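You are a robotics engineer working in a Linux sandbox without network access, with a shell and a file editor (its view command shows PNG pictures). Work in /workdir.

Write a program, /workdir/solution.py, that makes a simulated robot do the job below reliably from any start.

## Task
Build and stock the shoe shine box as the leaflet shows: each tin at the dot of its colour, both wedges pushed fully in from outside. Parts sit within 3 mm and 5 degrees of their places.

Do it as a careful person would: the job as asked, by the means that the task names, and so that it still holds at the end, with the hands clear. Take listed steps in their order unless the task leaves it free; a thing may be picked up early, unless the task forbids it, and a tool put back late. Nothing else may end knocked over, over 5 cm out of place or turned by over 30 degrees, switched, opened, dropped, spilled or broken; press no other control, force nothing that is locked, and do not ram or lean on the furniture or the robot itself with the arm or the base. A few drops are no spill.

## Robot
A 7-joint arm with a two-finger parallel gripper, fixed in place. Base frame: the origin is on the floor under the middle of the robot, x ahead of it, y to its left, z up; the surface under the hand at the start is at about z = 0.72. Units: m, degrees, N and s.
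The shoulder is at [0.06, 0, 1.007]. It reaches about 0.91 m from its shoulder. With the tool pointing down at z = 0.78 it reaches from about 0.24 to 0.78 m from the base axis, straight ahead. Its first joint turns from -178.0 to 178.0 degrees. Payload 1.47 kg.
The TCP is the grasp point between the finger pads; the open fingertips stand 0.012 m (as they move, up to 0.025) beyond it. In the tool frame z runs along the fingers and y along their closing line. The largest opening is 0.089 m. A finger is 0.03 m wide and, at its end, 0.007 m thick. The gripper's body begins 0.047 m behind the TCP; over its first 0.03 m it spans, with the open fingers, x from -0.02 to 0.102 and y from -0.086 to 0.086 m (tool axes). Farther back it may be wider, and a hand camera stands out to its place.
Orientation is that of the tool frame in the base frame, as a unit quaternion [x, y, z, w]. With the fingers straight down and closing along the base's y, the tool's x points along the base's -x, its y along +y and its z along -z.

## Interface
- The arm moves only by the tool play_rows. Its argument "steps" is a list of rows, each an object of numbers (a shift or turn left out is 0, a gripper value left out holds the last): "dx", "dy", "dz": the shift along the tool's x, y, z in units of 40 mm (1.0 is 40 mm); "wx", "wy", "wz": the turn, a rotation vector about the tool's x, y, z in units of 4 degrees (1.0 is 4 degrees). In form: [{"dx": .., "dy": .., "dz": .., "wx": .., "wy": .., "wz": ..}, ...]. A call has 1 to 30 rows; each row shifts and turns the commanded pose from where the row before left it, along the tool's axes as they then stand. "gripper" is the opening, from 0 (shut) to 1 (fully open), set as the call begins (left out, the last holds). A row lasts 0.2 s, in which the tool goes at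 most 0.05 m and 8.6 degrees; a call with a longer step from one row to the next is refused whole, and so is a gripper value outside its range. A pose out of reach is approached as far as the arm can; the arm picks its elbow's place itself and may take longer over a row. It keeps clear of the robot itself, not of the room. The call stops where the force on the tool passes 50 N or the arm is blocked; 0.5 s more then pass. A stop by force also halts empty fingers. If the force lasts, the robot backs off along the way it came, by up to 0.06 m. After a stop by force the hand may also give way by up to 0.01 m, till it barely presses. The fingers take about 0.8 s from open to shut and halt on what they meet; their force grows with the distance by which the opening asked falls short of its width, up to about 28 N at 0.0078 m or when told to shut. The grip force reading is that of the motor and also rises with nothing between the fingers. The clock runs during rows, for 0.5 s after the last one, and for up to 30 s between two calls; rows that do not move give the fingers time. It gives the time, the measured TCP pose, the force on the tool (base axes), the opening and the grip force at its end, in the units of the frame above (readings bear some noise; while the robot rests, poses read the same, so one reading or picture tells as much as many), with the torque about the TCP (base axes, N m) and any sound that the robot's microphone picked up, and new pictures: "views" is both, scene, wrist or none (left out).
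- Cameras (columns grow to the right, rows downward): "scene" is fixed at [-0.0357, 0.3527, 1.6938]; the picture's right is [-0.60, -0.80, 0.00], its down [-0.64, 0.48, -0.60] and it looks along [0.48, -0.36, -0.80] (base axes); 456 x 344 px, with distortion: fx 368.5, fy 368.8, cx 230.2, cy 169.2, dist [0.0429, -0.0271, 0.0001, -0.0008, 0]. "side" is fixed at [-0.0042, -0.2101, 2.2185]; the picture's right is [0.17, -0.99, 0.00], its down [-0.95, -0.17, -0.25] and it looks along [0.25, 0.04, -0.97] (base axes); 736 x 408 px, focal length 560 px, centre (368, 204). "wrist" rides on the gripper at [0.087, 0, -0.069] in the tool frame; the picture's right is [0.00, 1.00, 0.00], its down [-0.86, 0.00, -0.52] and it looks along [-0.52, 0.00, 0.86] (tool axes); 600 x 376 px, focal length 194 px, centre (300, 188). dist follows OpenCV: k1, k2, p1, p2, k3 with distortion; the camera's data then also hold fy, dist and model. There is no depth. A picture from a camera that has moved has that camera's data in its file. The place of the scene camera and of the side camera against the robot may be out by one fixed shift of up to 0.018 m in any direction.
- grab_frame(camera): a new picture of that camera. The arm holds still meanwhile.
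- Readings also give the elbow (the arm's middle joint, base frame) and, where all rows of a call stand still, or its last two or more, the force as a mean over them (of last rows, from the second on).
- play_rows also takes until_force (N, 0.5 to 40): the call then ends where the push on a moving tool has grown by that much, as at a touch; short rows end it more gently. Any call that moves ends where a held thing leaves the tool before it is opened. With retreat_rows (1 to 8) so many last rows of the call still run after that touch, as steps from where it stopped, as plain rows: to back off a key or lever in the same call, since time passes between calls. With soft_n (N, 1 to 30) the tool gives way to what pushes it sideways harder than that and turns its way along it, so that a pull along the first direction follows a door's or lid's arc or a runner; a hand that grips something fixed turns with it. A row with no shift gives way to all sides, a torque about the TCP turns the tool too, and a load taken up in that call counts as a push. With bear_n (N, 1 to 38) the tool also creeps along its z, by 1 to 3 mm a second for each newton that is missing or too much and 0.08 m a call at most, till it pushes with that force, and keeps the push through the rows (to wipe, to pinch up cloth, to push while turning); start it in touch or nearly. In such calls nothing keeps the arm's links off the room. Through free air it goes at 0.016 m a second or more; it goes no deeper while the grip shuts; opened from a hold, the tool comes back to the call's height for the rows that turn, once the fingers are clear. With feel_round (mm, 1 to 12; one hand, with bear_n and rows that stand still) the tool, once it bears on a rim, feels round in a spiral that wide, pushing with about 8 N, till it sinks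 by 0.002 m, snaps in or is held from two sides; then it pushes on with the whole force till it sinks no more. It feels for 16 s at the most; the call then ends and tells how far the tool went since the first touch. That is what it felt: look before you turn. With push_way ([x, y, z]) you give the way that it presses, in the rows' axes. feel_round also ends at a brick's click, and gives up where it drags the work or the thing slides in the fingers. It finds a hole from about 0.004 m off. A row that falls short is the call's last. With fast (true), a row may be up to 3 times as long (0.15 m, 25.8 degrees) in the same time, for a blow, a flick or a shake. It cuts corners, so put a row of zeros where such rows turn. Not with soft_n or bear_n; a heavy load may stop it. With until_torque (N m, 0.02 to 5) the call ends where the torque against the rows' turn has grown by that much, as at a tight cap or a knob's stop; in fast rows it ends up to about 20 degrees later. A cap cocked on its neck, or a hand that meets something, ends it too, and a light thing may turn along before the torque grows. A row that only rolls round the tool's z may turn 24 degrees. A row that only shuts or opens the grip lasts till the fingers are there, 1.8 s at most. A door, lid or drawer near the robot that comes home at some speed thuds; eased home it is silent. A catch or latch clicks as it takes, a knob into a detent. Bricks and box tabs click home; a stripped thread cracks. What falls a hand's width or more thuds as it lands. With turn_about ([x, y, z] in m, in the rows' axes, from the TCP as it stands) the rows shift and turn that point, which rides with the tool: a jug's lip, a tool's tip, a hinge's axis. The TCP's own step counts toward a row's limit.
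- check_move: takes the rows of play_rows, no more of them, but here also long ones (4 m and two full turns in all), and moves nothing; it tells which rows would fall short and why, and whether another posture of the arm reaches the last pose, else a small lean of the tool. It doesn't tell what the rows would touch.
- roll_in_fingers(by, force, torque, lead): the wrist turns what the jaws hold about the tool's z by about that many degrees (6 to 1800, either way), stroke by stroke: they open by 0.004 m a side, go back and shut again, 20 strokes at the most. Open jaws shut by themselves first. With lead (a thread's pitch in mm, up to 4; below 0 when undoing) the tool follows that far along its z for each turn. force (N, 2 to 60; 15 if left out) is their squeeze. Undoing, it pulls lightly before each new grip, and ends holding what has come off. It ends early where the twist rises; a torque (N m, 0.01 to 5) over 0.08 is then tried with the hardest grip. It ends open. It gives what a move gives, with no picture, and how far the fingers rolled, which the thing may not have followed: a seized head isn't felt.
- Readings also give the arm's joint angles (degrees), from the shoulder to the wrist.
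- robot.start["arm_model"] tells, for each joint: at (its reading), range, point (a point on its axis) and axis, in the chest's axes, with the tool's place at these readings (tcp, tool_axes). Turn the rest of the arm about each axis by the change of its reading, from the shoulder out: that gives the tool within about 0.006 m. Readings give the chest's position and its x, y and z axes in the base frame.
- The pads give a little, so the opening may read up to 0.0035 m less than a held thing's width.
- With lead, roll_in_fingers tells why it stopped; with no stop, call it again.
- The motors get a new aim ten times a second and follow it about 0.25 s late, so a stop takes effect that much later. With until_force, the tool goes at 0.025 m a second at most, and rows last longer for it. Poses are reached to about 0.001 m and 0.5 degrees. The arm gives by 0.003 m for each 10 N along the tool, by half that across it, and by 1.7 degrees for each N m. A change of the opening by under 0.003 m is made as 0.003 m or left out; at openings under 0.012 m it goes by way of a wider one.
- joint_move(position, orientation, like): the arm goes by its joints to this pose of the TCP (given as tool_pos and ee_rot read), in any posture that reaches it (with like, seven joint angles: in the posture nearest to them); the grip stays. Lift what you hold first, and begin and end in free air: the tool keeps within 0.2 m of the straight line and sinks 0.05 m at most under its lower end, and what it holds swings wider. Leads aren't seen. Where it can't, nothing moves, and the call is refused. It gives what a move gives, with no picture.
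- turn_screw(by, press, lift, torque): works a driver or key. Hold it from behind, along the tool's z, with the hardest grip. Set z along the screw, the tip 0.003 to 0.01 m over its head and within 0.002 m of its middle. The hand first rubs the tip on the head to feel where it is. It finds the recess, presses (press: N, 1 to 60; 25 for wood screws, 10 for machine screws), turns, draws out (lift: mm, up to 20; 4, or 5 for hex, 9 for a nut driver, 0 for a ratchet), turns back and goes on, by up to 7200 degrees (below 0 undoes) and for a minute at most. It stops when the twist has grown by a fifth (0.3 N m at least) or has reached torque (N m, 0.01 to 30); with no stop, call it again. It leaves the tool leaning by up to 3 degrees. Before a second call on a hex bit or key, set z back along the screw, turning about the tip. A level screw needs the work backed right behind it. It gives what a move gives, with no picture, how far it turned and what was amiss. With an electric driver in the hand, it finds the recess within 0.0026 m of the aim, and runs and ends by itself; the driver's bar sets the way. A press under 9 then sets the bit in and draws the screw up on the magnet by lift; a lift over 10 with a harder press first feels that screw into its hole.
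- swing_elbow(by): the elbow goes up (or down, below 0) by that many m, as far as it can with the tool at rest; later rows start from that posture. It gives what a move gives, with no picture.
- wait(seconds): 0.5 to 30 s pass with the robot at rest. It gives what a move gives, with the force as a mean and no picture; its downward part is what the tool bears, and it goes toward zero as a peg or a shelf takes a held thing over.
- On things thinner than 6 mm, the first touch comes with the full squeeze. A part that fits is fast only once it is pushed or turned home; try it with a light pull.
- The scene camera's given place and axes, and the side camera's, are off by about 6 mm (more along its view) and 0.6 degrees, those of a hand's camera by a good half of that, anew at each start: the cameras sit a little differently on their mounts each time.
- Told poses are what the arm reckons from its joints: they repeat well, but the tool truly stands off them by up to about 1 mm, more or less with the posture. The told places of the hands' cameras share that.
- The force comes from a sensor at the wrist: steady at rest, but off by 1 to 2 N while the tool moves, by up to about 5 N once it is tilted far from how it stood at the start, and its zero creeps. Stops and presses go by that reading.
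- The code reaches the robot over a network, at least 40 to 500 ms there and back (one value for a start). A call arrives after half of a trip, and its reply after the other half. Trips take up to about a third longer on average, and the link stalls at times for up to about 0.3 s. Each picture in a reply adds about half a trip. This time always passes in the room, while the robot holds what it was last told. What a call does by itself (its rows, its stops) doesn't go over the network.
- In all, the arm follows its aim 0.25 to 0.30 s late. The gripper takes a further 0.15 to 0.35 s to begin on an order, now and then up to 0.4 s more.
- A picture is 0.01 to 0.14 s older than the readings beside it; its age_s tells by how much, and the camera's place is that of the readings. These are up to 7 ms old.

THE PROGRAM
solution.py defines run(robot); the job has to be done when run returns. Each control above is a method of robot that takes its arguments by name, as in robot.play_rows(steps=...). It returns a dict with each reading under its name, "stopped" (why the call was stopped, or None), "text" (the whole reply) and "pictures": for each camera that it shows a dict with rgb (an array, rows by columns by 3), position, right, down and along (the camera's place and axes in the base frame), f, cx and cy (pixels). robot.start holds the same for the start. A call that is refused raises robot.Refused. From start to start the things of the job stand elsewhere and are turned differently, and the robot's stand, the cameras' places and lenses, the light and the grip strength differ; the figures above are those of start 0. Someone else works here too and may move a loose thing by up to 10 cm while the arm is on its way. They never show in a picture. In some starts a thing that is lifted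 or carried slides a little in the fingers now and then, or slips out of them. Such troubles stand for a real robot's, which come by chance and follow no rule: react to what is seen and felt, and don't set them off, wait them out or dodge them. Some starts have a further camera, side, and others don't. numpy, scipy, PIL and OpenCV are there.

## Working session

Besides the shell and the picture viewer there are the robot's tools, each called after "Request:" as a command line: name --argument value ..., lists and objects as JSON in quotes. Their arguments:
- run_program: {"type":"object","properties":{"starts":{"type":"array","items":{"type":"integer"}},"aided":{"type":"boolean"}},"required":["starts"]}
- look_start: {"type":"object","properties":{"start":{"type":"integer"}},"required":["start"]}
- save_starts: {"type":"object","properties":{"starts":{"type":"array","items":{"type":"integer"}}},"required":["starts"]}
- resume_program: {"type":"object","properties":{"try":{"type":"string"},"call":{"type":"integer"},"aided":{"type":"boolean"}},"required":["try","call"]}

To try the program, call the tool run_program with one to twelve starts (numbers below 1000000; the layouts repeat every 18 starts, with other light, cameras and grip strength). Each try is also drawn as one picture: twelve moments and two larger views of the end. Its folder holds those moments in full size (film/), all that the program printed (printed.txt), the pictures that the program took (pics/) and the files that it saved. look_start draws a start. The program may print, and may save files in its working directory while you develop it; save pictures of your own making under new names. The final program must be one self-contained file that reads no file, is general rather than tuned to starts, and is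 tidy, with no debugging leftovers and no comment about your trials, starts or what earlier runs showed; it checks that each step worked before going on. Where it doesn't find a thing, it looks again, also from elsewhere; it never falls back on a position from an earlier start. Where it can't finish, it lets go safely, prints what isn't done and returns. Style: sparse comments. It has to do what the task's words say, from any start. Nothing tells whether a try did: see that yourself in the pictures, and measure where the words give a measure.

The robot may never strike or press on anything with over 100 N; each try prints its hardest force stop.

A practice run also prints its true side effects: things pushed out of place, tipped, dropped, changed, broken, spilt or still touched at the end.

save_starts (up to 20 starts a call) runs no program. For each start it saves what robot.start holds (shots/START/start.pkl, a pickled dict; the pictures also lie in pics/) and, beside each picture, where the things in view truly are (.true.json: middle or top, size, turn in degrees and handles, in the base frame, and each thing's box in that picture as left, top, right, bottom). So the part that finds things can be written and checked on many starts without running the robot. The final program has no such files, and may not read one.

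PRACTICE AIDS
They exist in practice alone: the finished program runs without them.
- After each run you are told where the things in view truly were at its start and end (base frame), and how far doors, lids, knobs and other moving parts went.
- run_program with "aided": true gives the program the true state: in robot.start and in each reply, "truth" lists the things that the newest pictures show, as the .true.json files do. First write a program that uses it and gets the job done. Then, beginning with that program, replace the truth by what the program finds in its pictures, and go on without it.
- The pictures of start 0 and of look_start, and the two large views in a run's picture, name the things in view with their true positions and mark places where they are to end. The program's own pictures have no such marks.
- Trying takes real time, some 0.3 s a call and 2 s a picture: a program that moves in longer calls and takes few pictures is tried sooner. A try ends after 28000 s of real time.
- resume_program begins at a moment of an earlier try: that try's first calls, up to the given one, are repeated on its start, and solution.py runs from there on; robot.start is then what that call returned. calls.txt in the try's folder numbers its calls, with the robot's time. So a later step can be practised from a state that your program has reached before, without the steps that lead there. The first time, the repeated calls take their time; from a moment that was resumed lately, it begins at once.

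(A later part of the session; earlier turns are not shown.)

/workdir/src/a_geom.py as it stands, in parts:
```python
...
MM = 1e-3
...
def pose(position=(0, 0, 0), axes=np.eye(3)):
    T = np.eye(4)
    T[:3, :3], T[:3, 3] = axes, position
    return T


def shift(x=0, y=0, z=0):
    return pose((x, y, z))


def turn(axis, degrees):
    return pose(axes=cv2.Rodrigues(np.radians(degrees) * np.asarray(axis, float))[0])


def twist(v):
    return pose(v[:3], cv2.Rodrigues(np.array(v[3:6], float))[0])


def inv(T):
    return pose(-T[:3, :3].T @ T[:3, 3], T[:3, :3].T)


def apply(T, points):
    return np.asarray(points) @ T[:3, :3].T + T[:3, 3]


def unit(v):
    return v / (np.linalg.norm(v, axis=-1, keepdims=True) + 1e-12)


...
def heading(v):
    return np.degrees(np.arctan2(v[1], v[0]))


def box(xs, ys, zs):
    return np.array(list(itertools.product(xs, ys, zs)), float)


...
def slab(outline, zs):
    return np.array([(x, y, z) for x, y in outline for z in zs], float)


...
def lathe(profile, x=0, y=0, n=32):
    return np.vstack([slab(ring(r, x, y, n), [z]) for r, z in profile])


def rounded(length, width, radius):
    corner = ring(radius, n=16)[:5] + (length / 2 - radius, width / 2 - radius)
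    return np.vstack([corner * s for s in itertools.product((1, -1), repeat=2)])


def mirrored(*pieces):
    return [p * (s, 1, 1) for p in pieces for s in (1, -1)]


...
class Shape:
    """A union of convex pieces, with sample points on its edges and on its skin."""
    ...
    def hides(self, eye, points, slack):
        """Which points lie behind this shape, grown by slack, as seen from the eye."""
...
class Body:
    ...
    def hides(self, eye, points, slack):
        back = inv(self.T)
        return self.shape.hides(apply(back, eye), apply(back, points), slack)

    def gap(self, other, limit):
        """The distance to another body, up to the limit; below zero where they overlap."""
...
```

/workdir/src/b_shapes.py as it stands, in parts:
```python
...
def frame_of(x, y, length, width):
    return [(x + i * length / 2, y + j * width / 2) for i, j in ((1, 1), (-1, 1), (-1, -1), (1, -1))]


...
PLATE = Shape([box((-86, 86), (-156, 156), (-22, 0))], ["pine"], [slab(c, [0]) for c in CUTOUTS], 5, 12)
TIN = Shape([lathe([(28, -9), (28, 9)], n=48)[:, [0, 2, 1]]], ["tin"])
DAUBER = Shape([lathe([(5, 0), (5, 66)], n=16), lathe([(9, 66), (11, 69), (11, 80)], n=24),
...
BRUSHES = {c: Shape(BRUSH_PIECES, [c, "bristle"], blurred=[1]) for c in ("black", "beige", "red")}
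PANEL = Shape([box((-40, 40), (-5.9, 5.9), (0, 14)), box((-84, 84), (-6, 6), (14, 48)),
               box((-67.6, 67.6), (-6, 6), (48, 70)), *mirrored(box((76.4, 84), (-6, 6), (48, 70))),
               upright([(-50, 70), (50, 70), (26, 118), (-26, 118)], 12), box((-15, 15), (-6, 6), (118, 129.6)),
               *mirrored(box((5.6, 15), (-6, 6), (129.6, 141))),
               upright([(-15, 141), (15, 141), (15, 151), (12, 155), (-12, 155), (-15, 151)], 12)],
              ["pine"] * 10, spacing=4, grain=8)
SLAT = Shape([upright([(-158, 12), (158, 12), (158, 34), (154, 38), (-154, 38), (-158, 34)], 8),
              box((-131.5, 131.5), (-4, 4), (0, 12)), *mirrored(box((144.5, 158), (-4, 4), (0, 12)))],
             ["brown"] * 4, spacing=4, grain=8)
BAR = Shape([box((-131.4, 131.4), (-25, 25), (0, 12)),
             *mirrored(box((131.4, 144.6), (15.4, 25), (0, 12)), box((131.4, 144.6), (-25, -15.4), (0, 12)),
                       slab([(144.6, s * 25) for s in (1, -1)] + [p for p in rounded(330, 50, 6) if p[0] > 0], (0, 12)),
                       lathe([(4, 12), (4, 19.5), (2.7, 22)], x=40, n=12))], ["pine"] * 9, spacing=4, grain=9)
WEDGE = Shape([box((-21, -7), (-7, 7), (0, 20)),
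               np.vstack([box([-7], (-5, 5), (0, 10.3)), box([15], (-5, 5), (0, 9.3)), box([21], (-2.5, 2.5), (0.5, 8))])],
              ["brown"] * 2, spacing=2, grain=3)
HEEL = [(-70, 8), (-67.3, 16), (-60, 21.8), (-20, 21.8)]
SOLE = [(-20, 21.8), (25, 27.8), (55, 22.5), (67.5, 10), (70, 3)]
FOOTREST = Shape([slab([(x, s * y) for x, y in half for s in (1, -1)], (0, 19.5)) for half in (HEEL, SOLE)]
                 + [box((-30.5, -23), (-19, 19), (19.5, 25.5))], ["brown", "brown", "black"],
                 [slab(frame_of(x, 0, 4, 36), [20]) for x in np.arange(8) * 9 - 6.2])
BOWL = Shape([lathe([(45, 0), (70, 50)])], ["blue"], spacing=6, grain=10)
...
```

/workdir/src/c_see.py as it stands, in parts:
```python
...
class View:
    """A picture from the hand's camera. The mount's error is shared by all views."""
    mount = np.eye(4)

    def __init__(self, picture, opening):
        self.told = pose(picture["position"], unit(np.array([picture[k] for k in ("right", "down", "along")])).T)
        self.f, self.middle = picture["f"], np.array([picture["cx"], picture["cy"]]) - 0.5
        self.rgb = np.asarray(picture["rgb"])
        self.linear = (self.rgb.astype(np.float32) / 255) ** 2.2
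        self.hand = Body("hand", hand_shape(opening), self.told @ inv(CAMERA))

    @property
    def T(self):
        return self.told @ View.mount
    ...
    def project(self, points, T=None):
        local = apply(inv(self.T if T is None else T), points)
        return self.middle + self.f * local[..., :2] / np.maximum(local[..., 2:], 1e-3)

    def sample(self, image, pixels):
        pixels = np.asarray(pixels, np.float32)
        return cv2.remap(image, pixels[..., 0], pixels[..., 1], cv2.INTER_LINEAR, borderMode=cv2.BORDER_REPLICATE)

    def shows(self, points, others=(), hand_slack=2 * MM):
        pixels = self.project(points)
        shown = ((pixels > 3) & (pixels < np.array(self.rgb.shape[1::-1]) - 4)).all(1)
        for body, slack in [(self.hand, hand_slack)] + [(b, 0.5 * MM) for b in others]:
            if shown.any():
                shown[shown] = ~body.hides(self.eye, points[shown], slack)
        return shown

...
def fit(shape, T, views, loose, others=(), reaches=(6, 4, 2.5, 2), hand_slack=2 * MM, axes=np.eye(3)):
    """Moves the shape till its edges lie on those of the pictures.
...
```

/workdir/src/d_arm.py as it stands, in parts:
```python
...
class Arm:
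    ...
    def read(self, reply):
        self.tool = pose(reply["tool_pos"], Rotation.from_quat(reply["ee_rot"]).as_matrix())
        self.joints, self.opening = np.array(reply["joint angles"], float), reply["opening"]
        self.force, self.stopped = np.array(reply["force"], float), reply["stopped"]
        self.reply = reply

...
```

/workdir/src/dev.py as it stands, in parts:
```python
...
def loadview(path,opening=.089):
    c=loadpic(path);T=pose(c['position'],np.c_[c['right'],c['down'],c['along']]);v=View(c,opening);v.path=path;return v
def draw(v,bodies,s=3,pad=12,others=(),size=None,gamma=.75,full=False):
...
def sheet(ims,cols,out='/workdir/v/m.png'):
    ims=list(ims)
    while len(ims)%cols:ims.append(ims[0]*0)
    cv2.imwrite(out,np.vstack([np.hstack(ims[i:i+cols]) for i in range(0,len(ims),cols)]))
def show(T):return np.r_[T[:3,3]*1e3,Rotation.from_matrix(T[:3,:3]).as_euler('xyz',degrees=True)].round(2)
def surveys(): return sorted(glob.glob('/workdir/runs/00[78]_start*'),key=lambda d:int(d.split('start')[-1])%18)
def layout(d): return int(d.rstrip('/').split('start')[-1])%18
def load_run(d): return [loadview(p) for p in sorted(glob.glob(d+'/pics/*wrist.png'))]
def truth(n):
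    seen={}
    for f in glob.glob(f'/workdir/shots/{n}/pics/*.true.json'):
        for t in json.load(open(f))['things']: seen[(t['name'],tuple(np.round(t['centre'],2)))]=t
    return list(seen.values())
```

```bash
cd /workdir; cat > src/t6.py <<'E'
exec(open('/workdir/src/dev.py').read())
V={os.path.basename(p)[:3]:loadview(p) for p in sorted(glob.glob('runs/005_start0/pics/*wrist.png'))}
e=np.load('v/e1.npy');View.mount=twist(e[:6]);O=shift(.44,-.07,.729)
P,q,k=fit(PLATE,O@shift(-.004,0,.0221),[V[k] for k in '002 004 007 009 011 014 018 021'.split()],[5,5,.001,.3,.3,2,4,4,4,.4,.4,.4],reaches=(6,4,2.5,2,2));print(show(inv(O)@P),show(View.mount),q)
def best(T,S,n=6):
    c=apply(T,S.centre);L=[v for v in V.values() if v.shows(apply(T,S.corners)).mean()>.9]
    return sorted(L,key=lambda v:np.linalg.norm(v.eye-c))[:n]
def tune(make,p,steps,Ts,n=6):
    p=np.array(p,float)
    def score(p):
        S=make(*p);r=[fit(S,T,best(T,S,n),[1,1,.01,.01,.01,1],reaches=(2.5,2)) for T in Ts];return np.mean([x[1] for x in r])
    s=score(p);print('start',round(s,3))
    for k in (1,1,.5,.5):
        for i,st in enumerate(steps):
            for sg in (1,-1):
                while st:
                    q=p.copy();q[i]+=sg*st*k
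                    try:t=score(q)
                    except Exception:break
                    if t>s+.001:p,s=q,t
                    else:break
    print(p,round(s,3));S=make(*p)
    for T in Ts:print('  free',show(inv(T)@fit(S,T,best(T,S,n),[5,5,5,5,5,5])[0]),' one',[show(inv(T)@fit(S,T,[v],[5,5,.01,.01,.01,5])[0])[[0,1,5]] for v in best(T,S,3)])
    return S
def pillow(L,W,R,z0,z1,f):
    return np.vstack([slab(rounded(L-2*f*i,W-2*f*i,max(R-f*i,1)),(z0+f*j,z1-f*j)) for i,j in((0,1),(.13,.5),(.5,.13),(1,0))])
if __name__=='__main__':
    ims=[]
    def shots(S,Ts,n=3):
        for T in Ts:
            vs=best(T,S);F=fit(S,T,vs,[1,1,.01,.01,.01,1])[0];ims.extend(draw(v,[Body('',S,F)],8,4,size=(280,300)) for v in vs[:n])
    Ts=[O@shift(-.045,-.365)@turn(Z,-86),O@shift(-.115,-.365)@turn(Z,-94)]
    shots(tune(lambda L,W,R,z0,z1,f:Shape([pillow(L,W,R,z0,z1,f),box((-45,45),(-13,13),(0,z0))],blurred=[1]),[98,33,7,19,35,3],[1,1,1,1,1,1],Ts),Ts)
    Ts=[O@shift(.125,-.36)]
    shots(tune(lambda r,a,b,R,c:Shape([lathe([(r,12),(r,a)],n=16),lathe([(R-c,a),(R,a+c),(R,b)],n=24),lathe([(10,b),(11,96)],n=16)],blurred=[2]),[5,68,82,11,2],[.4,1,1,.5,1],Ts),Ts)
    Ts=[O@shift(.068,-.354),O@shift(.039,-.447)]
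    shots(tune(lambda R,a,r1,b,c,r,h:Shape([lathe([(R-1,0),(R,1),(R,a),(r1,b),(7,c)]),lathe([(r,c),(r,h)])]),[15,54,13,59,63,9,78],[.4,1,1,1,1,.4,1],Ts),Ts[:1])
    Ts=[O@shift(-.125,-.268)@turn(Z,90),O@shift(-.166,.318)@turn(Z,-21)]
    Ts=[max((T@turn(Z,a) for a in(0,180)),key=lambda T:fit(WEDGE,T,best(T,WEDGE),[2,2,.1,.1,.1,2])[1]) for T in Ts];print([show(T) for T in Ts])
    shots(tune(lambda a,b,w,h,s,h0,h1,t,tw,th:Shape([box((a,b),(-w,w),(0,h)),np.vstack([box([b],(-s,s),(0,h0)),box([t],(-s,s),(0,h1)),box([21],(-tw,tw),(0,th))])],spacing=1.5),[-21,-7,7,20,5,10.3,9.3,15,2.5,8],[.5,.5,.4,.5,.4,.5,.5,1,.5,1],Ts),Ts)
    Ts=[O@shift(-.1503,.0982)@turn(Z,-80)]
    shots(tune(lambda h,hr,x0,w,a,b,c,d:Shape([slab([(x,s*y) for x,y in half for s in(1,-1)],(0,h)) for half in(HEEL,SOLE)]+[box((a,b),(-c,c),(h,d))],None,[slab(frame_of(x,0,w,36),[h+hr]) for x in np.arange(8)*9+x0]),[19.5,.5,-6.2,4,-30.5,-23,19,25.5],[.5,.3,.3,.3,.5,.5,.5,.5],Ts),Ts,6)
    sheet(ims,6)
E
python src/t6.py
```

```text
[-4.12  0.36 22.1   0.01 -0.12 -0.05] [ 0.01 -5.65 -0.47 -0.19  0.17  0.31] 0.9617740436822053
start 0.797
[97.5 33.   7.  19.  35.   3. ] 0.801
  free [ 0.19  0.7  -0.03  0.44 -0.24  0.02]  one [array([-0.09,  0.43, -0.1 ]), array([ 0.3 ,  0.81, -0.09]), array([0.29, 0.81, 0.42])]
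  free [ 0.15 -0.55 -0.41 -1.99 -0.23 -0.12]  one [array([-0.14,  0.36, -0.17]), array([-0.27,  0.34, -0.2 ]), array([ 0.24,  1.37, -0.47])]
start 0.427
[ 4.8 69.  82.5 11.   2. ] 0.463
  free [-0.18  0.44 -0.23  0.41  0.26  0.02]  one [array([ 0.12, -0.21, -0.16]), array([-0.07,  0.26,  0.72]), array([-0.17,  0.1 ,  0.03])]
start 0.518
[15.  56.  13.  59.  62.5  8.8 78. ] 0.53
  free [ 0.48 -0.31  0.49 -0.24 -0.1  -0.07]  one [array([ 0.32, -0.33, -0.95]), array([ 0.28, -0.07, -0.07]), array([ 1.07, -0.48, -0.42])]
  free [ 0.26 -1.12  0.25 -0.9   0.09 -0.58]  one [array([ 0.32, -0.38, -0.74]), array([ 0.33, -0.28,  0.1 ]), array([ 0.27, -3.02, -0.03])]
[array([ 315., -338.,  729.,    0.,    0.,   90.]), array([274., 248., 729.,   0.,   0., 159.])]
start 0.544
[-20.5  -7.5   6.6  19.5   5.    8.8   8.3  15.    3.    5. ] 0.774
  free [ 0.09 -0.31 -0.01  1.21  0.28 -0.55]  one [array([ 0.12, -0.21, -0.18]), array([-0.07, -0.35, -0.37]), array([ 0.33, -0.5 ,  0.02])]
  free [ 0.06 -1.34  0.19 -0.8   0.13 -0.35]  one [array([ 0.81, -1.63, -0.84]), array([-0.05, -1.39, -0.2 ]), array([ 0.38, -1.03, -0.65])]
start 0.888
[ 19.5   0.5  -6.2   4.3 -30.5 -23.   19.5  25.5] 0.897
  free [-0.12  0.03 -0.13 -0.36 -0.05  0.03]  one [array([-0.23,  0.2 , -0.  ]), array([0.04, 0.07, 0.01]), array([-0.24,  0.13, -0.03])]
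```

View /workdir/v/m.png

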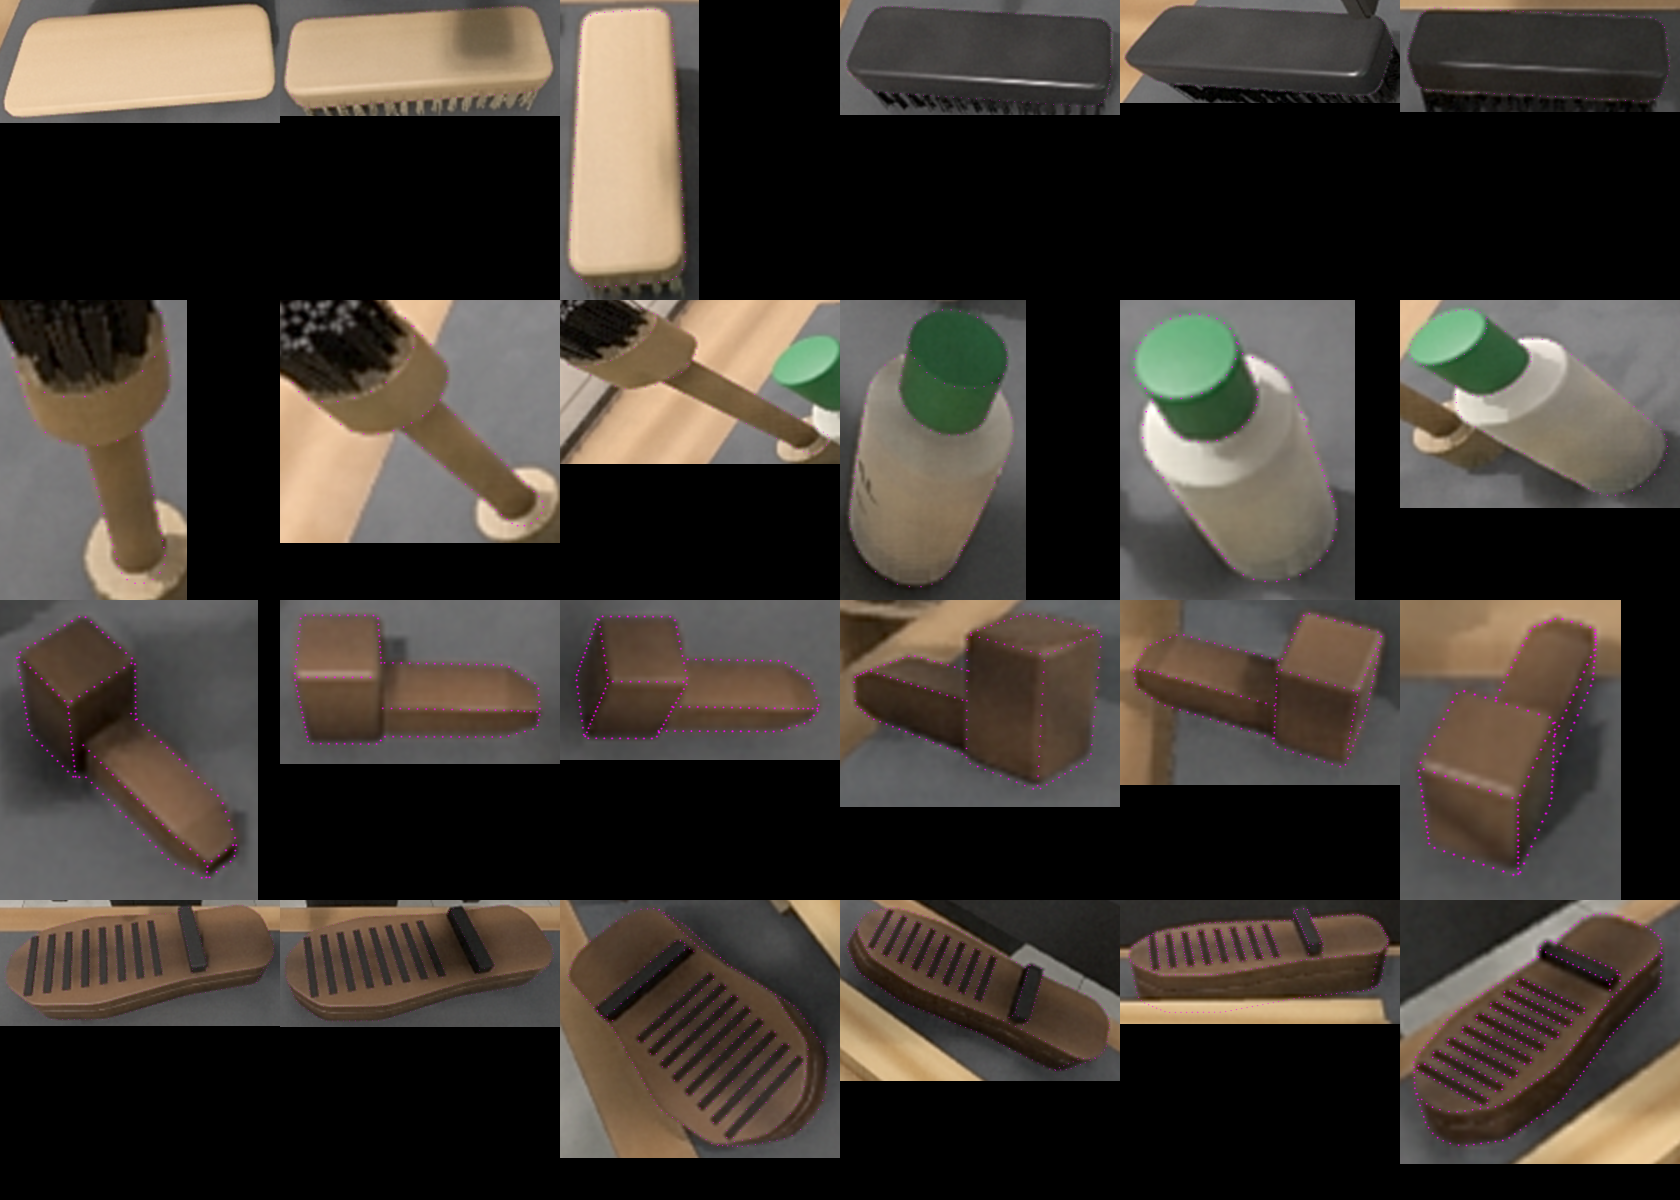

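```bash
cd /workdir; python - <<'E'
s=open('src/a_geom.py').read()
s=s.replace('''def mirrored(''','''def pillow(length, width, radius, bottom, top, fillet):
    return np.vstack([slab(rounded(length - 2 * fillet * i, width - 2 * fillet * i, radius - fillet * i),
                           (bottom + fillet * j, top - fillet * j)) for i, j in ((0, 1), (0.13, 0.5), (0.5, 0.13), (1, 0))])


def mirrored(''')
open('src/a_geom.py','w').write(s)
s=open('src/b_shapes.py').read()
i=s.index('TIN = Shape');j=s.index('PANEL = Shape')
s=s[:i]+'''TINS = {c: Shape([lathe([(28, -9), (28, 9)], n=48)[:, [0, 2, 1]]], [c], grain=5) for c in ("black", "tan", "red", "blue")}
DAUBER = Shape([lathe([(5, 0), (5, 69)], n=16), lathe([(9, 69), (11, 71), (11, 82.5)], n=24),
                lathe([(10, 82.5), (11, 96)], n=16)], ["pine", "pine", "black"], grain=4, blurred=[2])
BOTTLE = Shape([lathe([(14, 0), (15, 1), (15, 56), (13, 59), (7, 62.5)]), lathe([(8.9, 62.5), (8.9, 78)])],
               ["white", "green"], grain=5)
BRUSHES = {c: Shape([pillow(97.6, 33, 7, 19, 35, 3), box((-46, 46), (-13.5, 13.5), (0, 19))], [c, ""], blurred=[1])
           for c in ("black", "beige", "red")}
'''+s[j:]
i=s.index('WEDGE = Shape');j=s.index('HEEL =')
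s=s[:i]+'''WEDGE = Shape([box((-20.7, -7.3), (-6.7, 6.7), (0, 19.7)),
               np.vstack([box([-7.3], (-5, 5), (0, 8.9)), box([15], (-5, 5), (0, 8.3)), box([21], (-3, 3), (0, 5))])],
              ["brown"] * 2, spacing=2, grain=3)
'''+s[j:]
s=s.replace('box((-30.5, -23), (-19, 19), (19.5, 25.5))','box((-30.5, -23), (-19.5, 19.5), (19.5, 25.5))').replace('frame_of(x, 0, 4, 36)','frame_of(x, 0, 4.2, 36)')
open('src/b_shapes.py','w').write(s)
s=open('src/c_see.py').read()
s=s.replace('''    mount = np.eye(4)

''','''    mount = np.eye(4)
    pine = np.array([0.68, 0.41, 0.16], np.float32)

''')
s+='''

# Hues and the span of brightness, as logarithms against the plate's pine.
TONES = {"pine": (0.05, -0.08, -1.7, 0.8), "beige": (-0.1, 0.25, -1.0, 0.9), "brown": (0.18, 0.12, -3.6, -1.2),
         "black": (-0.33, 0.65, -5.0, -2.0), "white": (-0.42, 0.65, -1.0, 1.5), "tan": (0.45, -0.1, -2.8, -0.8),
         "red": (1.8, 0.45, -2.8, -0.3), "blue": (-0.95, 1.9, -2.6, 0.0), "green": (-1.9, -0.25, -2.6, -0.3)}


def likeness(linear, colour):
    r, g, b = np.moveaxis(np.log(linear / View.pine + 0.01), -1, 0)
    red, blue, darkest, lightest = TONES[colour]
    level = (r + g + b) / 3
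    off = (((r - g - red) / (0.17 + 0.3 * abs(red))) ** 2 + ((b - g - blue) / (0.27 + 0.15 * abs(blue))) ** 2
           + ((level - np.clip(level, darkest, lightest)) / 0.4) ** 2)
    return np.exp(-off / 2)


def colour_fit(shape, T, views, others=()):
    """How well the pictures show the shape's colours where its skin would be."""
    found = {c: [] for c in set(shape.colour) - {""}}
    for view in views:
        eye = apply(inv(T), view.eye)
        index = np.flatnonzero((unit(eye - shape.skin) * shape.normal).sum(1) > 0.3)
        index = index[~shape.hides(eye, shape.skin[index], -0.2 * MM)]
        index = index[view.shows(apply(T, shape.skin[index]), others)]
        for colour in found:
            points = apply(T, shape.skin[index[shape.colour[index] == colour]])
            if len(points):
                found[colour] += list(likeness(view.sample(view.linear, view.project(points)[None])[0], colour))
    return float(np.mean([np.mean(f) for f in found.values() if f] or [0]))


def best_views(shape, T, views, others, count):
    centre = apply(T, shape.centre)
    points = apply(T, shape.skin[::max(1, len(shape.skin) // 40)])
    views = sorted(views, key=lambda v: np.linalg.norm(v.eye - centre))
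    merits = [v.shows(points, others).mean() ** 2 / (0.1 + np.linalg.norm(v.eye - centre)) ** 2 for v in views]
    return [views[i] for i in np.argsort(merits)[::-1][:count] if merits[i] > 0.2 * max(merits)]


class Scan:
    """Views laid onto slices at given heights over the ground. What has that height lines up in all of them."""
    PITCH, LAYER, BINS = 2.5 * MM, 4 * MM, 12

    def __init__(self, views, frame, xs, ys, ground):
        self.views, self.frame = views, frame
        x, y = np.meshgrid(np.arange(*xs, self.PITCH), np.arange(*ys, self.PITCH), indexing="ij")
        self.grid = np.dstack([x, y, ground(x, y)])
        self.local = [apply(inv(v.T) @ frame, self.grid).astype(np.float32) for v in views]
        self.free = [self.past_hand(v) for v in views]
        self.layer = lru_cache(None)(self.layer)
        self.edges = lru_cache(None)(self.edges)
        self.colour = lru_cache(None)(self.colour)

    @staticmethod
    def past_hand(view):
        rows, columns = view.rgb.shape[:2]
        pixels = np.dstack(np.meshgrid(np.arange(2, columns, 4), np.arange(2, rows, 4))).reshape(-1, 2)
        points = apply(view.T, 0.3 * np.c_[(pixels - view.middle) / view.f, np.ones(len(pixels))])
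        free = view.shows(points, hand_slack=4 * MM).reshape(-1, len(range(2, columns, 4)))
        return cv2.resize(free.astype(np.float32), (columns, rows))

    def layer(self, k):
        warped = []
        for view, local, free in zip(self.views, self.local, self.free):
            x, y, z = np.moveaxis(local + np.float32(k * self.LAYER * view.T[2, :3]), -1, 0)
            pixels = [np.float32(m) + np.float32(view.f) * p / np.maximum(z, 1e-3) for m, p in zip(view.middle, (x, y))]
            weight = cv2.remap(free, *pixels, cv2.INTER_LINEAR) / (0.03 + x * x + y * y + z * z) ** 3
            warped.append((cv2.remap(view.linear, *pixels, cv2.INTER_LINEAR, borderMode=cv2.BORDER_REPLICATE), weight))
        total = sum(w for _, w in warped) + 10
        return [(image, weight / total) for image, weight in warped]

    def edges(self, k):
        field = 0
        for image, weight in self.layer(k):
            tone = np.log(image + 0.012)
            gy, gx = (cv2.Sobel(tone, -1, *d, scale=0.25) for d in ((1, 0), (0, 1)))
            cos, sin = (cv2.transform(p, np.ones((1, 3))) for p in (gy * gy - gx * gx, -2 * gx * gy))
            field = field + np.stack([cos, sin]) * (weight / (np.hypot(cos, sin) + 0.15))
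        turns = 2 * np.pi * np.arange(self.BINS) / self.BINS
        return [cv2.blur(cv2.dilate(np.maximum(field[0] * c + field[1] * s, 0), np.ones((2, 2))), (2, 2), anchor=(0, 0))
                for c, s in np.float32([np.cos(turns), np.sin(turns)]).T]

    def colour(self, k, name):
        return likeness(np.exp(sum(np.log(image + 1e-3) * weight[..., None] for image, weight in self.layer(k))), name)

    def gathered(self, points, maps):
        """For every place, the mean of the maps at the points' offsets from it."""
        total = np.zeros(self.grid.shape[:2], np.float32)
        for offset, values in zip(np.round(points[:, :2] / self.PITCH).astype(int), maps):
            to, source = (tuple(slice(max(0, s * o), max(0, n + min(0, s * o))) for o, n in zip(offset, total.shape))
                          for s in (-1, 1))
            total[to] += values[source]
        return total / len(points)

    def candidates(self, shape, rest, period, count):
        """The likeliest poses of the shape, lying as rest says and turned about the vertical."""
        eye = apply(inv(rest), (0.001, 0.001, 5))
        a, b = shape.side_a @ unit(eye), shape.side_b @ unit(eye)
        rim = ((a > 0) != (b > 0)) | (shape.sharp & (a > 0.1) & (b > 0.1))
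        rim = np.flatnonzero(rim & (np.abs(shape.tangent @ rest[2, :3]) < 0.65) & ~shape.hides(eye, shape.edge, -0.2 * MM))
        top = np.flatnonzero((shape.normal @ rest[2, :3] > 0.6) & (shape.colour != "") & ~shape.hides(eye, shape.skin, -0.2 * MM))
        rim, top = (i[np.linspace(0, len(i) - 1, min(n, len(i))).astype(int)] for i, n in ((rim, 70), (top, 16)))
        reach = np.linalg.norm(apply(rest, shape.corners)[:, :2], axis=1).max()
        yaws = np.linspace(0, period, int(np.radians(period) * reach / 0.007) + 1, endpoint=False)
        best, best_yaw = np.zeros((2, *self.grid.shape[:2]), np.float32)
        for yaw in yaws:
            T = turn(Z, yaw) @ rest
            points, skin = apply(T, shape.edge[rim]), apply(T, shape.skin[top])
            bins = np.round(heading(T[:3, :3] @ shape.tangent[rim].T) / 180 * self.BINS).astype(int) % self.BINS
            edges = [self.edges(round(p[2] / self.LAYER))[i] for p, i in zip(points, bins)]
            colours = [self.colour(2 * round(p[2] / self.LAYER / 2), c) for p, c in zip(skin, shape.colour[top])]
            score = self.gathered(points, edges) * (0.15 + self.gathered(skin, colours))
            best_yaw[score > best] = yaw
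            best = np.maximum(best, score)
        peaks = np.argwhere((best == ndimage.maximum_filter(best, 7)) & (best > 0.05))
        peaks = sorted(map(tuple, peaks), key=lambda p: -best[p])[:count]
        return [(best[p], self.frame @ pose(self.grid[p]) @ turn(Z, best_yaw[p]) @ rest) for p in peaks]


def resting(shape, turned=np.eye(4), lift=0):
    centre = apply(turned, shape.centre)
    return shift(-centre[0], -centre[1], lift - apply(turned, shape.corners)[:, 2].min()) @ turned
'''
open('src/c_see.py','w').write(s)
E
sed -i "s/S=TIN;/S=TINS[{'brown':'tan'}.get(nm.split()[0],nm.split()[0])];/" src/t5.py
cat > src/t7.py <<'E'
exec(open('/workdir/src/dev.py').read())
import time
C=pickle.load(open('v/cal.pkl','rb'))
def ground(x,y):
    inside=np.minimum(.18-np.abs(x),.455-np.abs(y));return -.031+.009*np.clip(.5+inside/.03,0,1)
I=np.eye(4)
K={'panel':(PANEL,[(I,180)]),'slat':(SLAT,[(I,180)]),'bar':(BAR,[(I,180,.008),(I,180)]),'foot':(FOOTREST,[(I,360)]),'dauber':(DAUBER,[(I,1)]),
'bottle':(BOTTLE,[(I,1),(turn(Y,90),360),(turn(Y,58),360)]),'wedge':(WEDGE,[(I,360),(turn(X,90),360),(turn(X,-90),360)])}
for c in TINS:K[{'tan':'brown'}.get(c,c)+' polish']=(TINS[c],[(I,180)])
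for c in BRUSHES:K[c+' buffing']=(BRUSHES[c],[(I,180),(turn(X,86),360)])
for d in surveys()[int(sys.argv[1]):int(sys.argv[2])]:
    n=layout(d);V=load_run(d);P,View.mount=C[n];tr=truth(n);t=time.time()
    View.pine=np.median(np.vstack([v.sample(v.linear,v.project(apply(P,PLATE.skin[PLATE.normal[:,2]>.9]))[None])[0] for v in V[3:7]]),0)
    F=pose(P[:3,3])@turn(Z,heading(P[:3,0]));sc=Scan(V[3:],F,(-.23,.25),(-.68,.5),ground);o=[]
    for nm,(S,rests) in K.items():
        c=sorted([x for r in rests for x in sc.candidates(S,resting(S,r[0],*r[2:]),r[1],8)],key=lambda x:-x[0])
        T=[np.array(x['centre']) for x in tr if nm in x['name']]
        hit=[[i for i,(s,Tc) in enumerate(c) if np.linalg.norm(apply(Tc,S.centre)-p)<.014] for p in T]
        allhit={i for h in hit for i in h};fp=[s for i,(s,_) in enumerate(c) if i not in allhit]
        o.append(nm[:3]+nm.split()[-1][:1]+':'+','.join(f'{c[h[0]][0]*100:.0f}' if h else 'MISS' for h in hit)+f'/{fp[0]*100 if fp else 0:.0f}')
    print(n,round(time.time()-t),' '.join(o),flush=True)
E
(python src/t7.py 0 7 > /tmp/o1 & python src/t7.py 7 14 > /tmp/o2; wait; cat /tmp/o1 /tmp/o2)
```

```text
0 5 panp:53,MISS/52 slas:61,66/62 barb:74/62 foof:/76 daud:60/40 botb:54,43/30 wedw:58,58/65 blap:65/54 brop:65/44 redp:62/62 blup:68/46 blab:75/75 beib:90/63 redb:/65
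1 5 panp:53,52/55 slas:61,62/55 barb:75/64 foof:/74 daud:54/40 botb:53,82/61 wedw:MISS,MISS/72 blap:68/54 brop:69/42 redp:62/60 blup:68/45 blab:77/78 beib:72/66 redb:/65
11 5 panp:52,54/49 slas:57,56/56 barb:70/61 foof:/75 daud:58/38 botb:62,52/45 wedw:MISS,MISS/68 blap:66/73 brop:67/39 redp:59/58 blup:66/47 blab:73/70 beib:90/65 redb:/65
12 5 panp:48,50/54 slas:58,60/58 barb:73/63 foof:/75 daud:51/42 botb:82,79/65 wedw:71,MISS/65 blap:64/51 brop:56/42 redp:63/43 blup:64/46 blab:57/67 beib:79/66 redb:/57
13 434 panp:51,51/52 slas:60,62/63 barb:72/63 foof:/76 daud:55/41 botb:46,46/33 wedw:58,57/64 blap:66/48 brop:69/44 redp:60/55 blup:71/43 blab:68/78 beib:69/67 redb:/60
14 5 panp:51,51/56 slas:58,57/57 barb:74/64 foof:/71 daud:50/36 botb:46,50/35 wedw:62,61/61 blap:66/49 brop:68/42 redp:59/57 blup:69/42 blab:76/78 beib:83/67 redb:/63bash:  2245 Killed                     python src/t7.py 7 14 > /tmp/o2
```

```bash
cd /workdir; python - <<'E'
s=open('src/c_see.py').read()
i=s.index('class Scan:');j=s.index('def resting')
s=s[:i]+'''class Scan:
    """Views laid onto slices at given heights over the ground. What has that height lines up in all of them."""
    PITCH, LAYER, BINS = 2.5 * MM, 4 * MM, 12

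    def __init__(self, views, frame, xs, ys, ground):
        self.views, self.frame, self.layers = views, frame, {}
        x, y = np.meshgrid(np.arange(*xs, self.PITCH), np.arange(*ys, self.PITCH), indexing="ij")
        self.grid = np.dstack([x, y, ground(x, y)])
        self.local = [np.float32(np.moveaxis(apply(inv(v.T) @ frame, self.grid), -1, 0)).copy() for v in views]
        self.free = [self.past_hand(v) for v in views]

    @staticmethod
    def past_hand(view):
        rows, columns = view.rgb.shape[:2]
        pixels = np.dstack(np.meshgrid(np.arange(2, columns, 4), np.arange(2, rows, 4))).reshape(-1, 2)
        points = apply(view.T, 0.3 * np.c_[(pixels - view.middle) / view.f, np.ones(len(pixels))])
        free = view.shows(points, hand_slack=4 * MM).reshape(-1, len(range(2, columns, 4)))
        return cv2.resize(np.float32(free), (columns, rows))

    def make_layer(self, height):
        field, colour, total = 0, 0, 10
        for view, local, free in zip(self.views, self.local, self.free):
            x, y, z = local + np.float32(height * view.T[2, :3, None, None])
            pixels = [float(m) + float(view.f) * p / np.maximum(z, 1e-3) for m, p in zip(view.middle, (x, y))]
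            weight = cv2.remap(free, *pixels, cv2.INTER_LINEAR) / (0.03 + x * x + y * y + z * z) ** 3
            tone = np.log(cv2.remap(view.linear, *pixels, cv2.INTER_LINEAR, borderMode=cv2.BORDER_REPLICATE) + 0.012)
            gy, gx = (cv2.Sobel(tone, -1, *d, scale=0.25) for d in ((1, 0), (0, 1)))
            cos, sin = (cv2.transform(p, np.ones((1, 3))) for p in (gy * gy - gx * gx, -2 * gx * gy))
            field = field + np.stack([cos, sin]) * (weight / (cv2.magnitude(cos, sin) + 0.15))
            colour, total = colour + tone * weight[..., None], total + weight
        layer = {"colour": np.maximum(np.exp(colour / total[..., None]) - 0.012, 0)}
        for i, a in enumerate(2 * np.pi * np.arange(self.BINS) / self.BINS):
            edges = np.maximum(field[0] * float(np.cos(a)) + field[1] * float(np.sin(a)), 0) / total
            layer[i] = cv2.blur(cv2.dilate(edges, np.ones((2, 2))), (2, 2), anchor=(0, 0))
        return layer

    def map_of(self, height, key):
        """The strength of edges of one direction, or the likeness to a colour, at that height."""
        k = round(height / self.LAYER)
        if k not in self.layers:
            self.layers[k] = self.make_layer(k * self.LAYER)
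        if key not in self.layers[k]:
            self.layers[k][key] = likeness(self.layers[k]["colour"], key)
        return self.layers[k][key]

    def gathered(self, points, maps):
        """For every place, the mean of the maps at the points' offsets from it."""
        total = np.zeros(self.grid.shape[:2], np.float32)
        rows, columns = total.shape
        for (i, j), values in zip(np.round(points[:, :2] / self.PITCH).astype(int).tolist(), maps):
            if abs(i) < rows and abs(j) < columns:
                total[max(0, -i):rows - max(0, i), max(0, -j):columns - max(0, j)] += \\
                    values[max(0, i):rows + min(0, i), max(0, j):columns + min(0, j)]
        return total / max(1, len(points))

    def vacant(self, bodies):
        mask = np.ones(self.grid.shape[:2], np.float32)
        for body in bodies:
            cells = (apply(inv(self.frame) @ body.T, body.shape.corners) - self.grid[0, 0])[:, 1::-1] / self.PITCH
            cv2.fillConvexPoly(mask, cv2.convexHull(np.int32(np.round(cells))), 0)
        return mask

    def candidates(self, shape, rest, period, count, taken=()):
        """The likeliest poses of the shape, lying as rest says and turned about the vertical."""
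        eye = apply(inv(rest), (0.001, 0.001, 5))
        a, b = shape.side_a @ unit(eye), shape.side_b @ unit(eye)
        rim = ((a > 0) != (b > 0)) | (shape.sharp & (a > 0.1) & (b > 0.1))
        rim = np.flatnonzero(rim & (np.abs(shape.tangent @ rest[2, :3]) < 0.65) & ~shape.hides(eye, shape.edge, -0.2 * MM))
        top = (shape.normal @ rest[2, :3] > 0.6) & (shape.colour != "") & ~shape.hides(eye, shape.skin, -0.2 * MM)
        lengthwise = np.abs(shape.tangent[rim] @ rest[0, :3]) > np.abs(shape.tangent[rim] @ rest[1, :3])
        along, across, top = (i[np.linspace(0, len(i) - 1, min(n, len(i))).astype(int)]
                              for i, n in ((rim[lengthwise], 40), (rim[~lengthwise], 40), (np.flatnonzero(top), 16)))
        reach = np.linalg.norm(apply(rest, shape.corners)[:, :2], axis=1).max()
        vacant = self.vacant(taken)
        best, best_yaw = np.zeros((2, *vacant.shape), np.float32)
        for yaw in np.linspace(0, period, int(np.radians(period) * reach / 0.007) + 1, endpoint=False):
            T = turn(Z, yaw) @ rest
            skin = apply(T, shape.skin[top])
            score = 0.15 + self.gathered(skin, [self.map_of(p[2], c) for p, c in zip(skin, shape.colour[top])])
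            score *= self.gathered(skin, [vacant] * len(skin)) ** 3
            for group in (along, across):
                points = apply(T, shape.edge[group])
                bins = np.round(heading(T[:3, :3] @ shape.tangent[group].T) / 180 * self.BINS).astype(int) % self.BINS
                score *= np.sqrt(self.gathered(points, [self.map_of(p[2], i) for p, i in zip(points, bins.tolist())]))
            best_yaw[score > best] = yaw
            best = np.maximum(best, score)
        peaks = np.argwhere((best == ndimage.maximum_filter(best, 7)) & (best > 0.1))
        peaks = sorted(map(tuple, peaks), key=lambda p: -best[p])[:count]
        return [(best[p], self.frame @ pose(self.grid[p]) @ turn(Z, best_yaw[p]) @ rest) for p in peaks]


'''+s[j:]
open('src/c_see.py','w').write(s)
E
cat > src/t7.py <<'E'
exec(open('/workdir/src/dev.py').read())
import time
C=pickle.load(open('v/cal.pkl','rb'))
def ground(x,y):
    inside=np.minimum(.18-np.abs(x),.455-np.abs(y));return -.031+.009*np.clip(.5+inside/.03,0,1)
I=np.eye(4)
K={'bar':(BAR,[(I,180,.008),(I,180)],1),'slat':(SLAT,[(I,180)],2),'panel':(PANEL,[(I,180)],2),'foot':(FOOTREST,[(I,360)],1),'bowl':(BOWL,[(I,1)],1)}
for c in ('blue','red','tan','black'):K[{'tan':'brown'}.get(c,c)+' polish']=(TINS[c],[(I,180)],1)
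K.update({'bottle':(BOTTLE,[(I,1),(turn(Y,90),360),(turn(Y,58),360)],2),'dauber':(DAUBER,[(I,1)],1)})
for c in ('red','beige','black'):K[c+' buffing']=(BRUSHES[c],[(I,180),(turn(X,86),360)],1)
K['wedge']=(WEDGE,[(I,360),(turn(X,90),360),(turn(X,-90),360)],2)
for d in surveys()[int(sys.argv[1]):int(sys.argv[2])]:
    n=layout(d);V=load_run(d)[3:];P,View.mount=C[n];tr=truth(n);t=time.time()
    View.pine=np.median(np.vstack([v.sample(v.linear,v.project(apply(P,PLATE.skin[PLATE.normal[:,2]>.9]))[None])[0] for v in V[:4]]),0)
    F=pose(P[:3,3])@turn(Z,heading(P[:3,0]));sc=Scan(V,F,(-.23,.25),(-.68,.5),ground);o=[];known=[Body('plate',PLATE,P)]
    for nm,(S,rests,cnt) in K.items():
        c=sorted([x for r in rests for x in sc.candidates(S,resting(S,r[0],*r[2:]),r[1],6,known)],key=lambda x:-x[0])[:10]
        R=[]
        for s,T in c:
            vs=best_views(S,T,V,known,4);T,q,k=fit(S,T,vs,[6,6,4,5,5,6],known,axes=F[:3,:3]);cf=colour_fit(S,T,vs,known);R.append((q*(.2+cf),s,q,cf,T))
        R.sort(key=lambda r:-r[0]);txt=[]
        TT=[np.array(x['centre'])+[0,0,P[2,3]-.751] for x in tr if nm in x['name']];got=0
        for r in R:
            b=Body(nm,S,r[-1])
            if any(b.gap(k,0)<-.004 for k in known):continue
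            e=min([np.linalg.norm(b.centre-p) for p in TT] or [0])*1e3
            if got<cnt:known.append(b);txt.append(f'{r[2]*100:.0f}.{r[3]*100:.0f}'+(f'!{e:.0f}' if e>3.5 else ''));got+=1
            else:txt.append(f'/{r[2]*100:.0f}.{r[3]*100:.0f}');break
        o.append(nm[:3]+nm.split()[-1][:1]+':'+' '.join(txt))
    print(n,round(time.time()-t),'|'.join(o),flush=True);pickle.dump([(b.name,b.T) for b in known],open(f'v/known{n}.pkl','wb'))
E
export OMP_NUM_THREADS=1 OPENBLAS_NUM_THREADS=1; (python src/t7.py 0 7 > /tmp/o1 & python src/t7.py 7 14 > /tmp/o2; wait; cat /tmp/o1 /tmp/o2)
```

```text
0 10 barb:88.64 /88.64|slas:77.37 64.44 /57.42|panp:73.53 66.41 /26.77|foof:92.52|bowb:69.55 /34.14|blup:62.57 /70.1|redp:65.43 /33.55|brop:78.42 /27.55|blap:70.49 /43.75|botb:82.77 74.74 /36.39|daud:66.32 /35.30|redb:55.83 /51.23|beib:83.86 /49.41|blab:79.80 /45.82|wedw:81.67 81.58 /38.57
1 9 barb:90.64 /90.64|slas:85.64 60.49 /51.43|panp:75.62 75.44 /35.83|foof:92.64|bowb:71.56 /31.14|blup:64.60 /60.8|redp:66.47 /36.50|brop:80.44 /38.54|blap:78.55 /49.76|botb:85.69 74.79 /57.46|daud:63.44 /46.27|redb:59.80 /62.29|beib:76.80 /51.62|blab:85.89 /58.73|wedw:88.68 81.62 /72.43
2 9 barb:88.63 /88.63|slas:87.61 67.64!13 /80.46|panp:75.58 75.46 /31.83|foof:91.63|bowb:76.62 /34.16|blup:67.58 /75.1|redp:69.46 /30.56|brop:79.45 /25.44|blap:75.53 /54.76|botb:89.72 71.70 /52.46|daud:68.39 /28.47|redb:64.80 /69.31|beib:85.87 /50.44|blab:86.92 /60.78|wedw:82.63 82.49 /49.52
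5 9 barb:90.64 /89.64|slas:82.55 83.45 /63.52|panp:77.62 76.44 /25.50|foof:90.65|bowb:77.56 /30.15|blup:46.56!9 /82.1|redp:72.40 /38.58|brop:82.43 /28.52|blap:82.74 /57.78|botb:91.75 80.83 /42.46|daud:72.41 /56.39|redb:68.79|beib:87.84 /39.67|blab:86.83 /60.81|wedw:86.68 86.67 /40.55
7 10 barb:87.64 /87.64|slas:65.63!4 42.55!21 /45.51|panp:73.65 74.42 /16.57|foof:91.60 /25.53|bowb:78.52|blup:67.57 /65.1|redp:66.45 /29.55|brop:52.44 /25.49|blap:68.53 /41.66|botb:91.83 90.71 /26.36|daud:71.39 /24.47|redb:71.84|beib:84.91 /48.77|blab:88.82 /56.73|wedw:86.70 82.67 /39.65
9 9 barb:88.65 /88.65|slas:82.57 68.36 /44.48|panp:75.59 74.49 /19.56|foof:93.62|bowb:73.63 /26.14|blup:67.58 /79.2|redp:55.42 /31.60|brop:82.41 /21.53|blap:79.51 /43.82|botb:92.84 86.67 /34.42|daud:70.44 /41.19|redb:59.81 /64.30|beib:81.93!5 /55.44|blab:85.87 /58.76|wedw:87.65 81.61 /61.55
10 9 barb:66.65 /66.65|slas:75.57 70.44 /53.53|panp:64.69 63.52 /16.49|foof:78.65|bowb:67.63 /23.15|blup:57.55 /44.0|redp:47.42 /30.65|brop:69.49 /19.44|blap:67.55 /33.64|botb:83.75 80.78 /43.18|daud:58.48 /24.53|redb:57.82 /54.27|beib:61.88 /41.47|blab:70.78 /46.66|wedw:73.68 74.63 /49.68
11 10 barb:86.63 /86.63|slas:78.42 64.53 /53.37|panp:73.64 72.47 /19.32|foof:69.61 /26.21|bowb:77.56 /29.15|blup:64.57 /69.2|redp:51.42 /37.61|brop:78.45 /25.36|blap:74.51 /49.63|botb:90.78 86.67 /38.46|daud:67.43 /35.30|redb:59.82 /60.32|beib:82.83 /45.47|blab:65.73!4 /48.72|wedw:80.66 76.66 /40.69
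12 9 barb:87.66 /87.66|slas:79.72 65.60 /53.41|panp:74.64 76.45 /22.33|foof:91.73|bowb:79.63|blup:67.58 /71.1|redp:66.45 /32.63|brop:54.43 /36.52|blap:71.54 /36.76|botb:81.86 72.60 /37.20|daud:71.37 /26.35|redb:71.84|beib:90.81 /52.75|blab:79.81 /42.74|wedw:80.70 81.64 /54.58
13 9 barb:82.65 /82.65|slas:72.48 59.54!4 /39.48|panp:67.60 68.35 /26.78|foof:86.66|bowb:78.65 /30.14|blup:51.58!4 /75.2|redp:48.43!5 /33.58|brop:60.47 /27.52|blap:75.53 /42.80|botb:89.81 88.71 /29.41|daud:65.40 /38.22|redb:57.81 /57.37|beib:73.79 /47.42|blab:81.87 /62.71|wedw:75.68 72.63 /38.57
14 9 barb:86.65 /86.65|slas:84.59 78.42 /57.48|panp:74.61 71.46 /19.42|foof:89.66|bowb:68.63 /27.15|blup:59.58 /73.2|redp:65.45 /35.65|brop:79.47 /23.54|blap:73.51 /49.77|botb:90.74 85.70 /27.25|daud:64.42 /47.20|redb:57.81 /59.33|beib:85.88 /46.41|blab:80.74 /60.70|wedw:85.66 76.67 /37.65
15 9 barb:56.63!4 /33.53|slas:79.71 64.52 /62.46|panp:72.63 76.45 /31.79|foof:88.68|bowb:79.53 /30.16|blup:61.56 /72.2|redp:53.43!4 /32.63|brop:76.46 /25.46|blap:72.52 /43.87|botb:80.84 42.46!84 /36.47|daud:68.41 /38.29|redb:74.83|beib:77.81 /41.65|blab:77.87 /39.72|wedw:80.68 80.67 /35.50
16 9 barb:86.64 /86.64|slas:72.62!24 79.54 /73.45|panp:74.65 73.45 /16.76|foof:90.69|bowb:82.65 /25.15|blup:43.52!8 /74.0|redp:60.40 /33.64|brop:74.45 /22.52|blap:82.74 /45.75|botb:74.79 77.76|daud:71.44 /50.17|redb:57.81|beib:84.89 /50.45|blab:85.74 /61.80|wedw:77.71 79.64 /53.58
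17 9 barb:86.60 /86.60|slas:84.65 66.52 /54.59|panp:72.62 71.50 /23.28|foof:56.62 /23.40|bowb:79.57|blup:66.56 /39.13|redp:61.46 /39.70|brop:52.48 /36.34|blap:68.54 /31.73|botb:91.81 86.73 /25.31|daud:67.45 /21.30|redb:65.83 /45.26|beib:77.84 /49.52|blab:78.71 /49.82|wedw:82.70 80.66 /44.60/workdir/src/c_see.py:239: RuntimeWarning: invalid value encountered in sqrt
  score *= np.sqrt(self.gathered(points, [self.map_of(p[2], i) for p, i in zip(points, bins.tolist())]))
/workdir/src/c_see.py:239: RuntimeWarning: invalid value encountered in sqrt
  score *= np.sqrt(self.gathered(points, [self.map_of(p[2], i) for p, i in zip(points, bins.tolist())]))
```

```bash
cd /workdir; cat > src/t8.py <<'E'
exec(open('/workdir/src/dev.py').read())
C=pickle.load(open('v/cal.pkl','rb'));D={layout(d):d for d in surveys()}
SH={'plate':PLATE,'bar':BAR,'slat':SLAT,'panel':PANEL,'foot':FOOTREST,'bowl':BOWL,'bottle':BOTTLE,'dauber':DAUBER,'wedge':WEDGE}
def shp(n):
    c=n.split()[0];return SH.get(n) or (TINS[{'brown':'tan'}.get(c,c)] if 'polish' in n else BRUSHES[c])
ims=[]
for a in sys.argv[1:]:
    n,nm,i=a.split(':');n=int(n);V=load_run(D[n])[3:];P,View.mount=C[n];known=[Body(k,shp(k),T) for k,T in pickle.load(open(f'v/known{n}.pkl','rb'))]
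    b=[k for k in known if k.name.startswith(nm)][int(i)];o=[k for k in known if k is not b]
    vs=best_views(b.shape,b.T,V,o,4)
    ims+=[draw(v,[b],5,14,o,size=(400,300)) for v in vs];ims+=[ims[0]*0]*(4-len(vs))
sheet(ims,4)
E
python src/t8.py 5:blue:0 13:red\ p:0 15:bottle:1 7:slat:1 16:bowl:0
```

```text
(no output)
```

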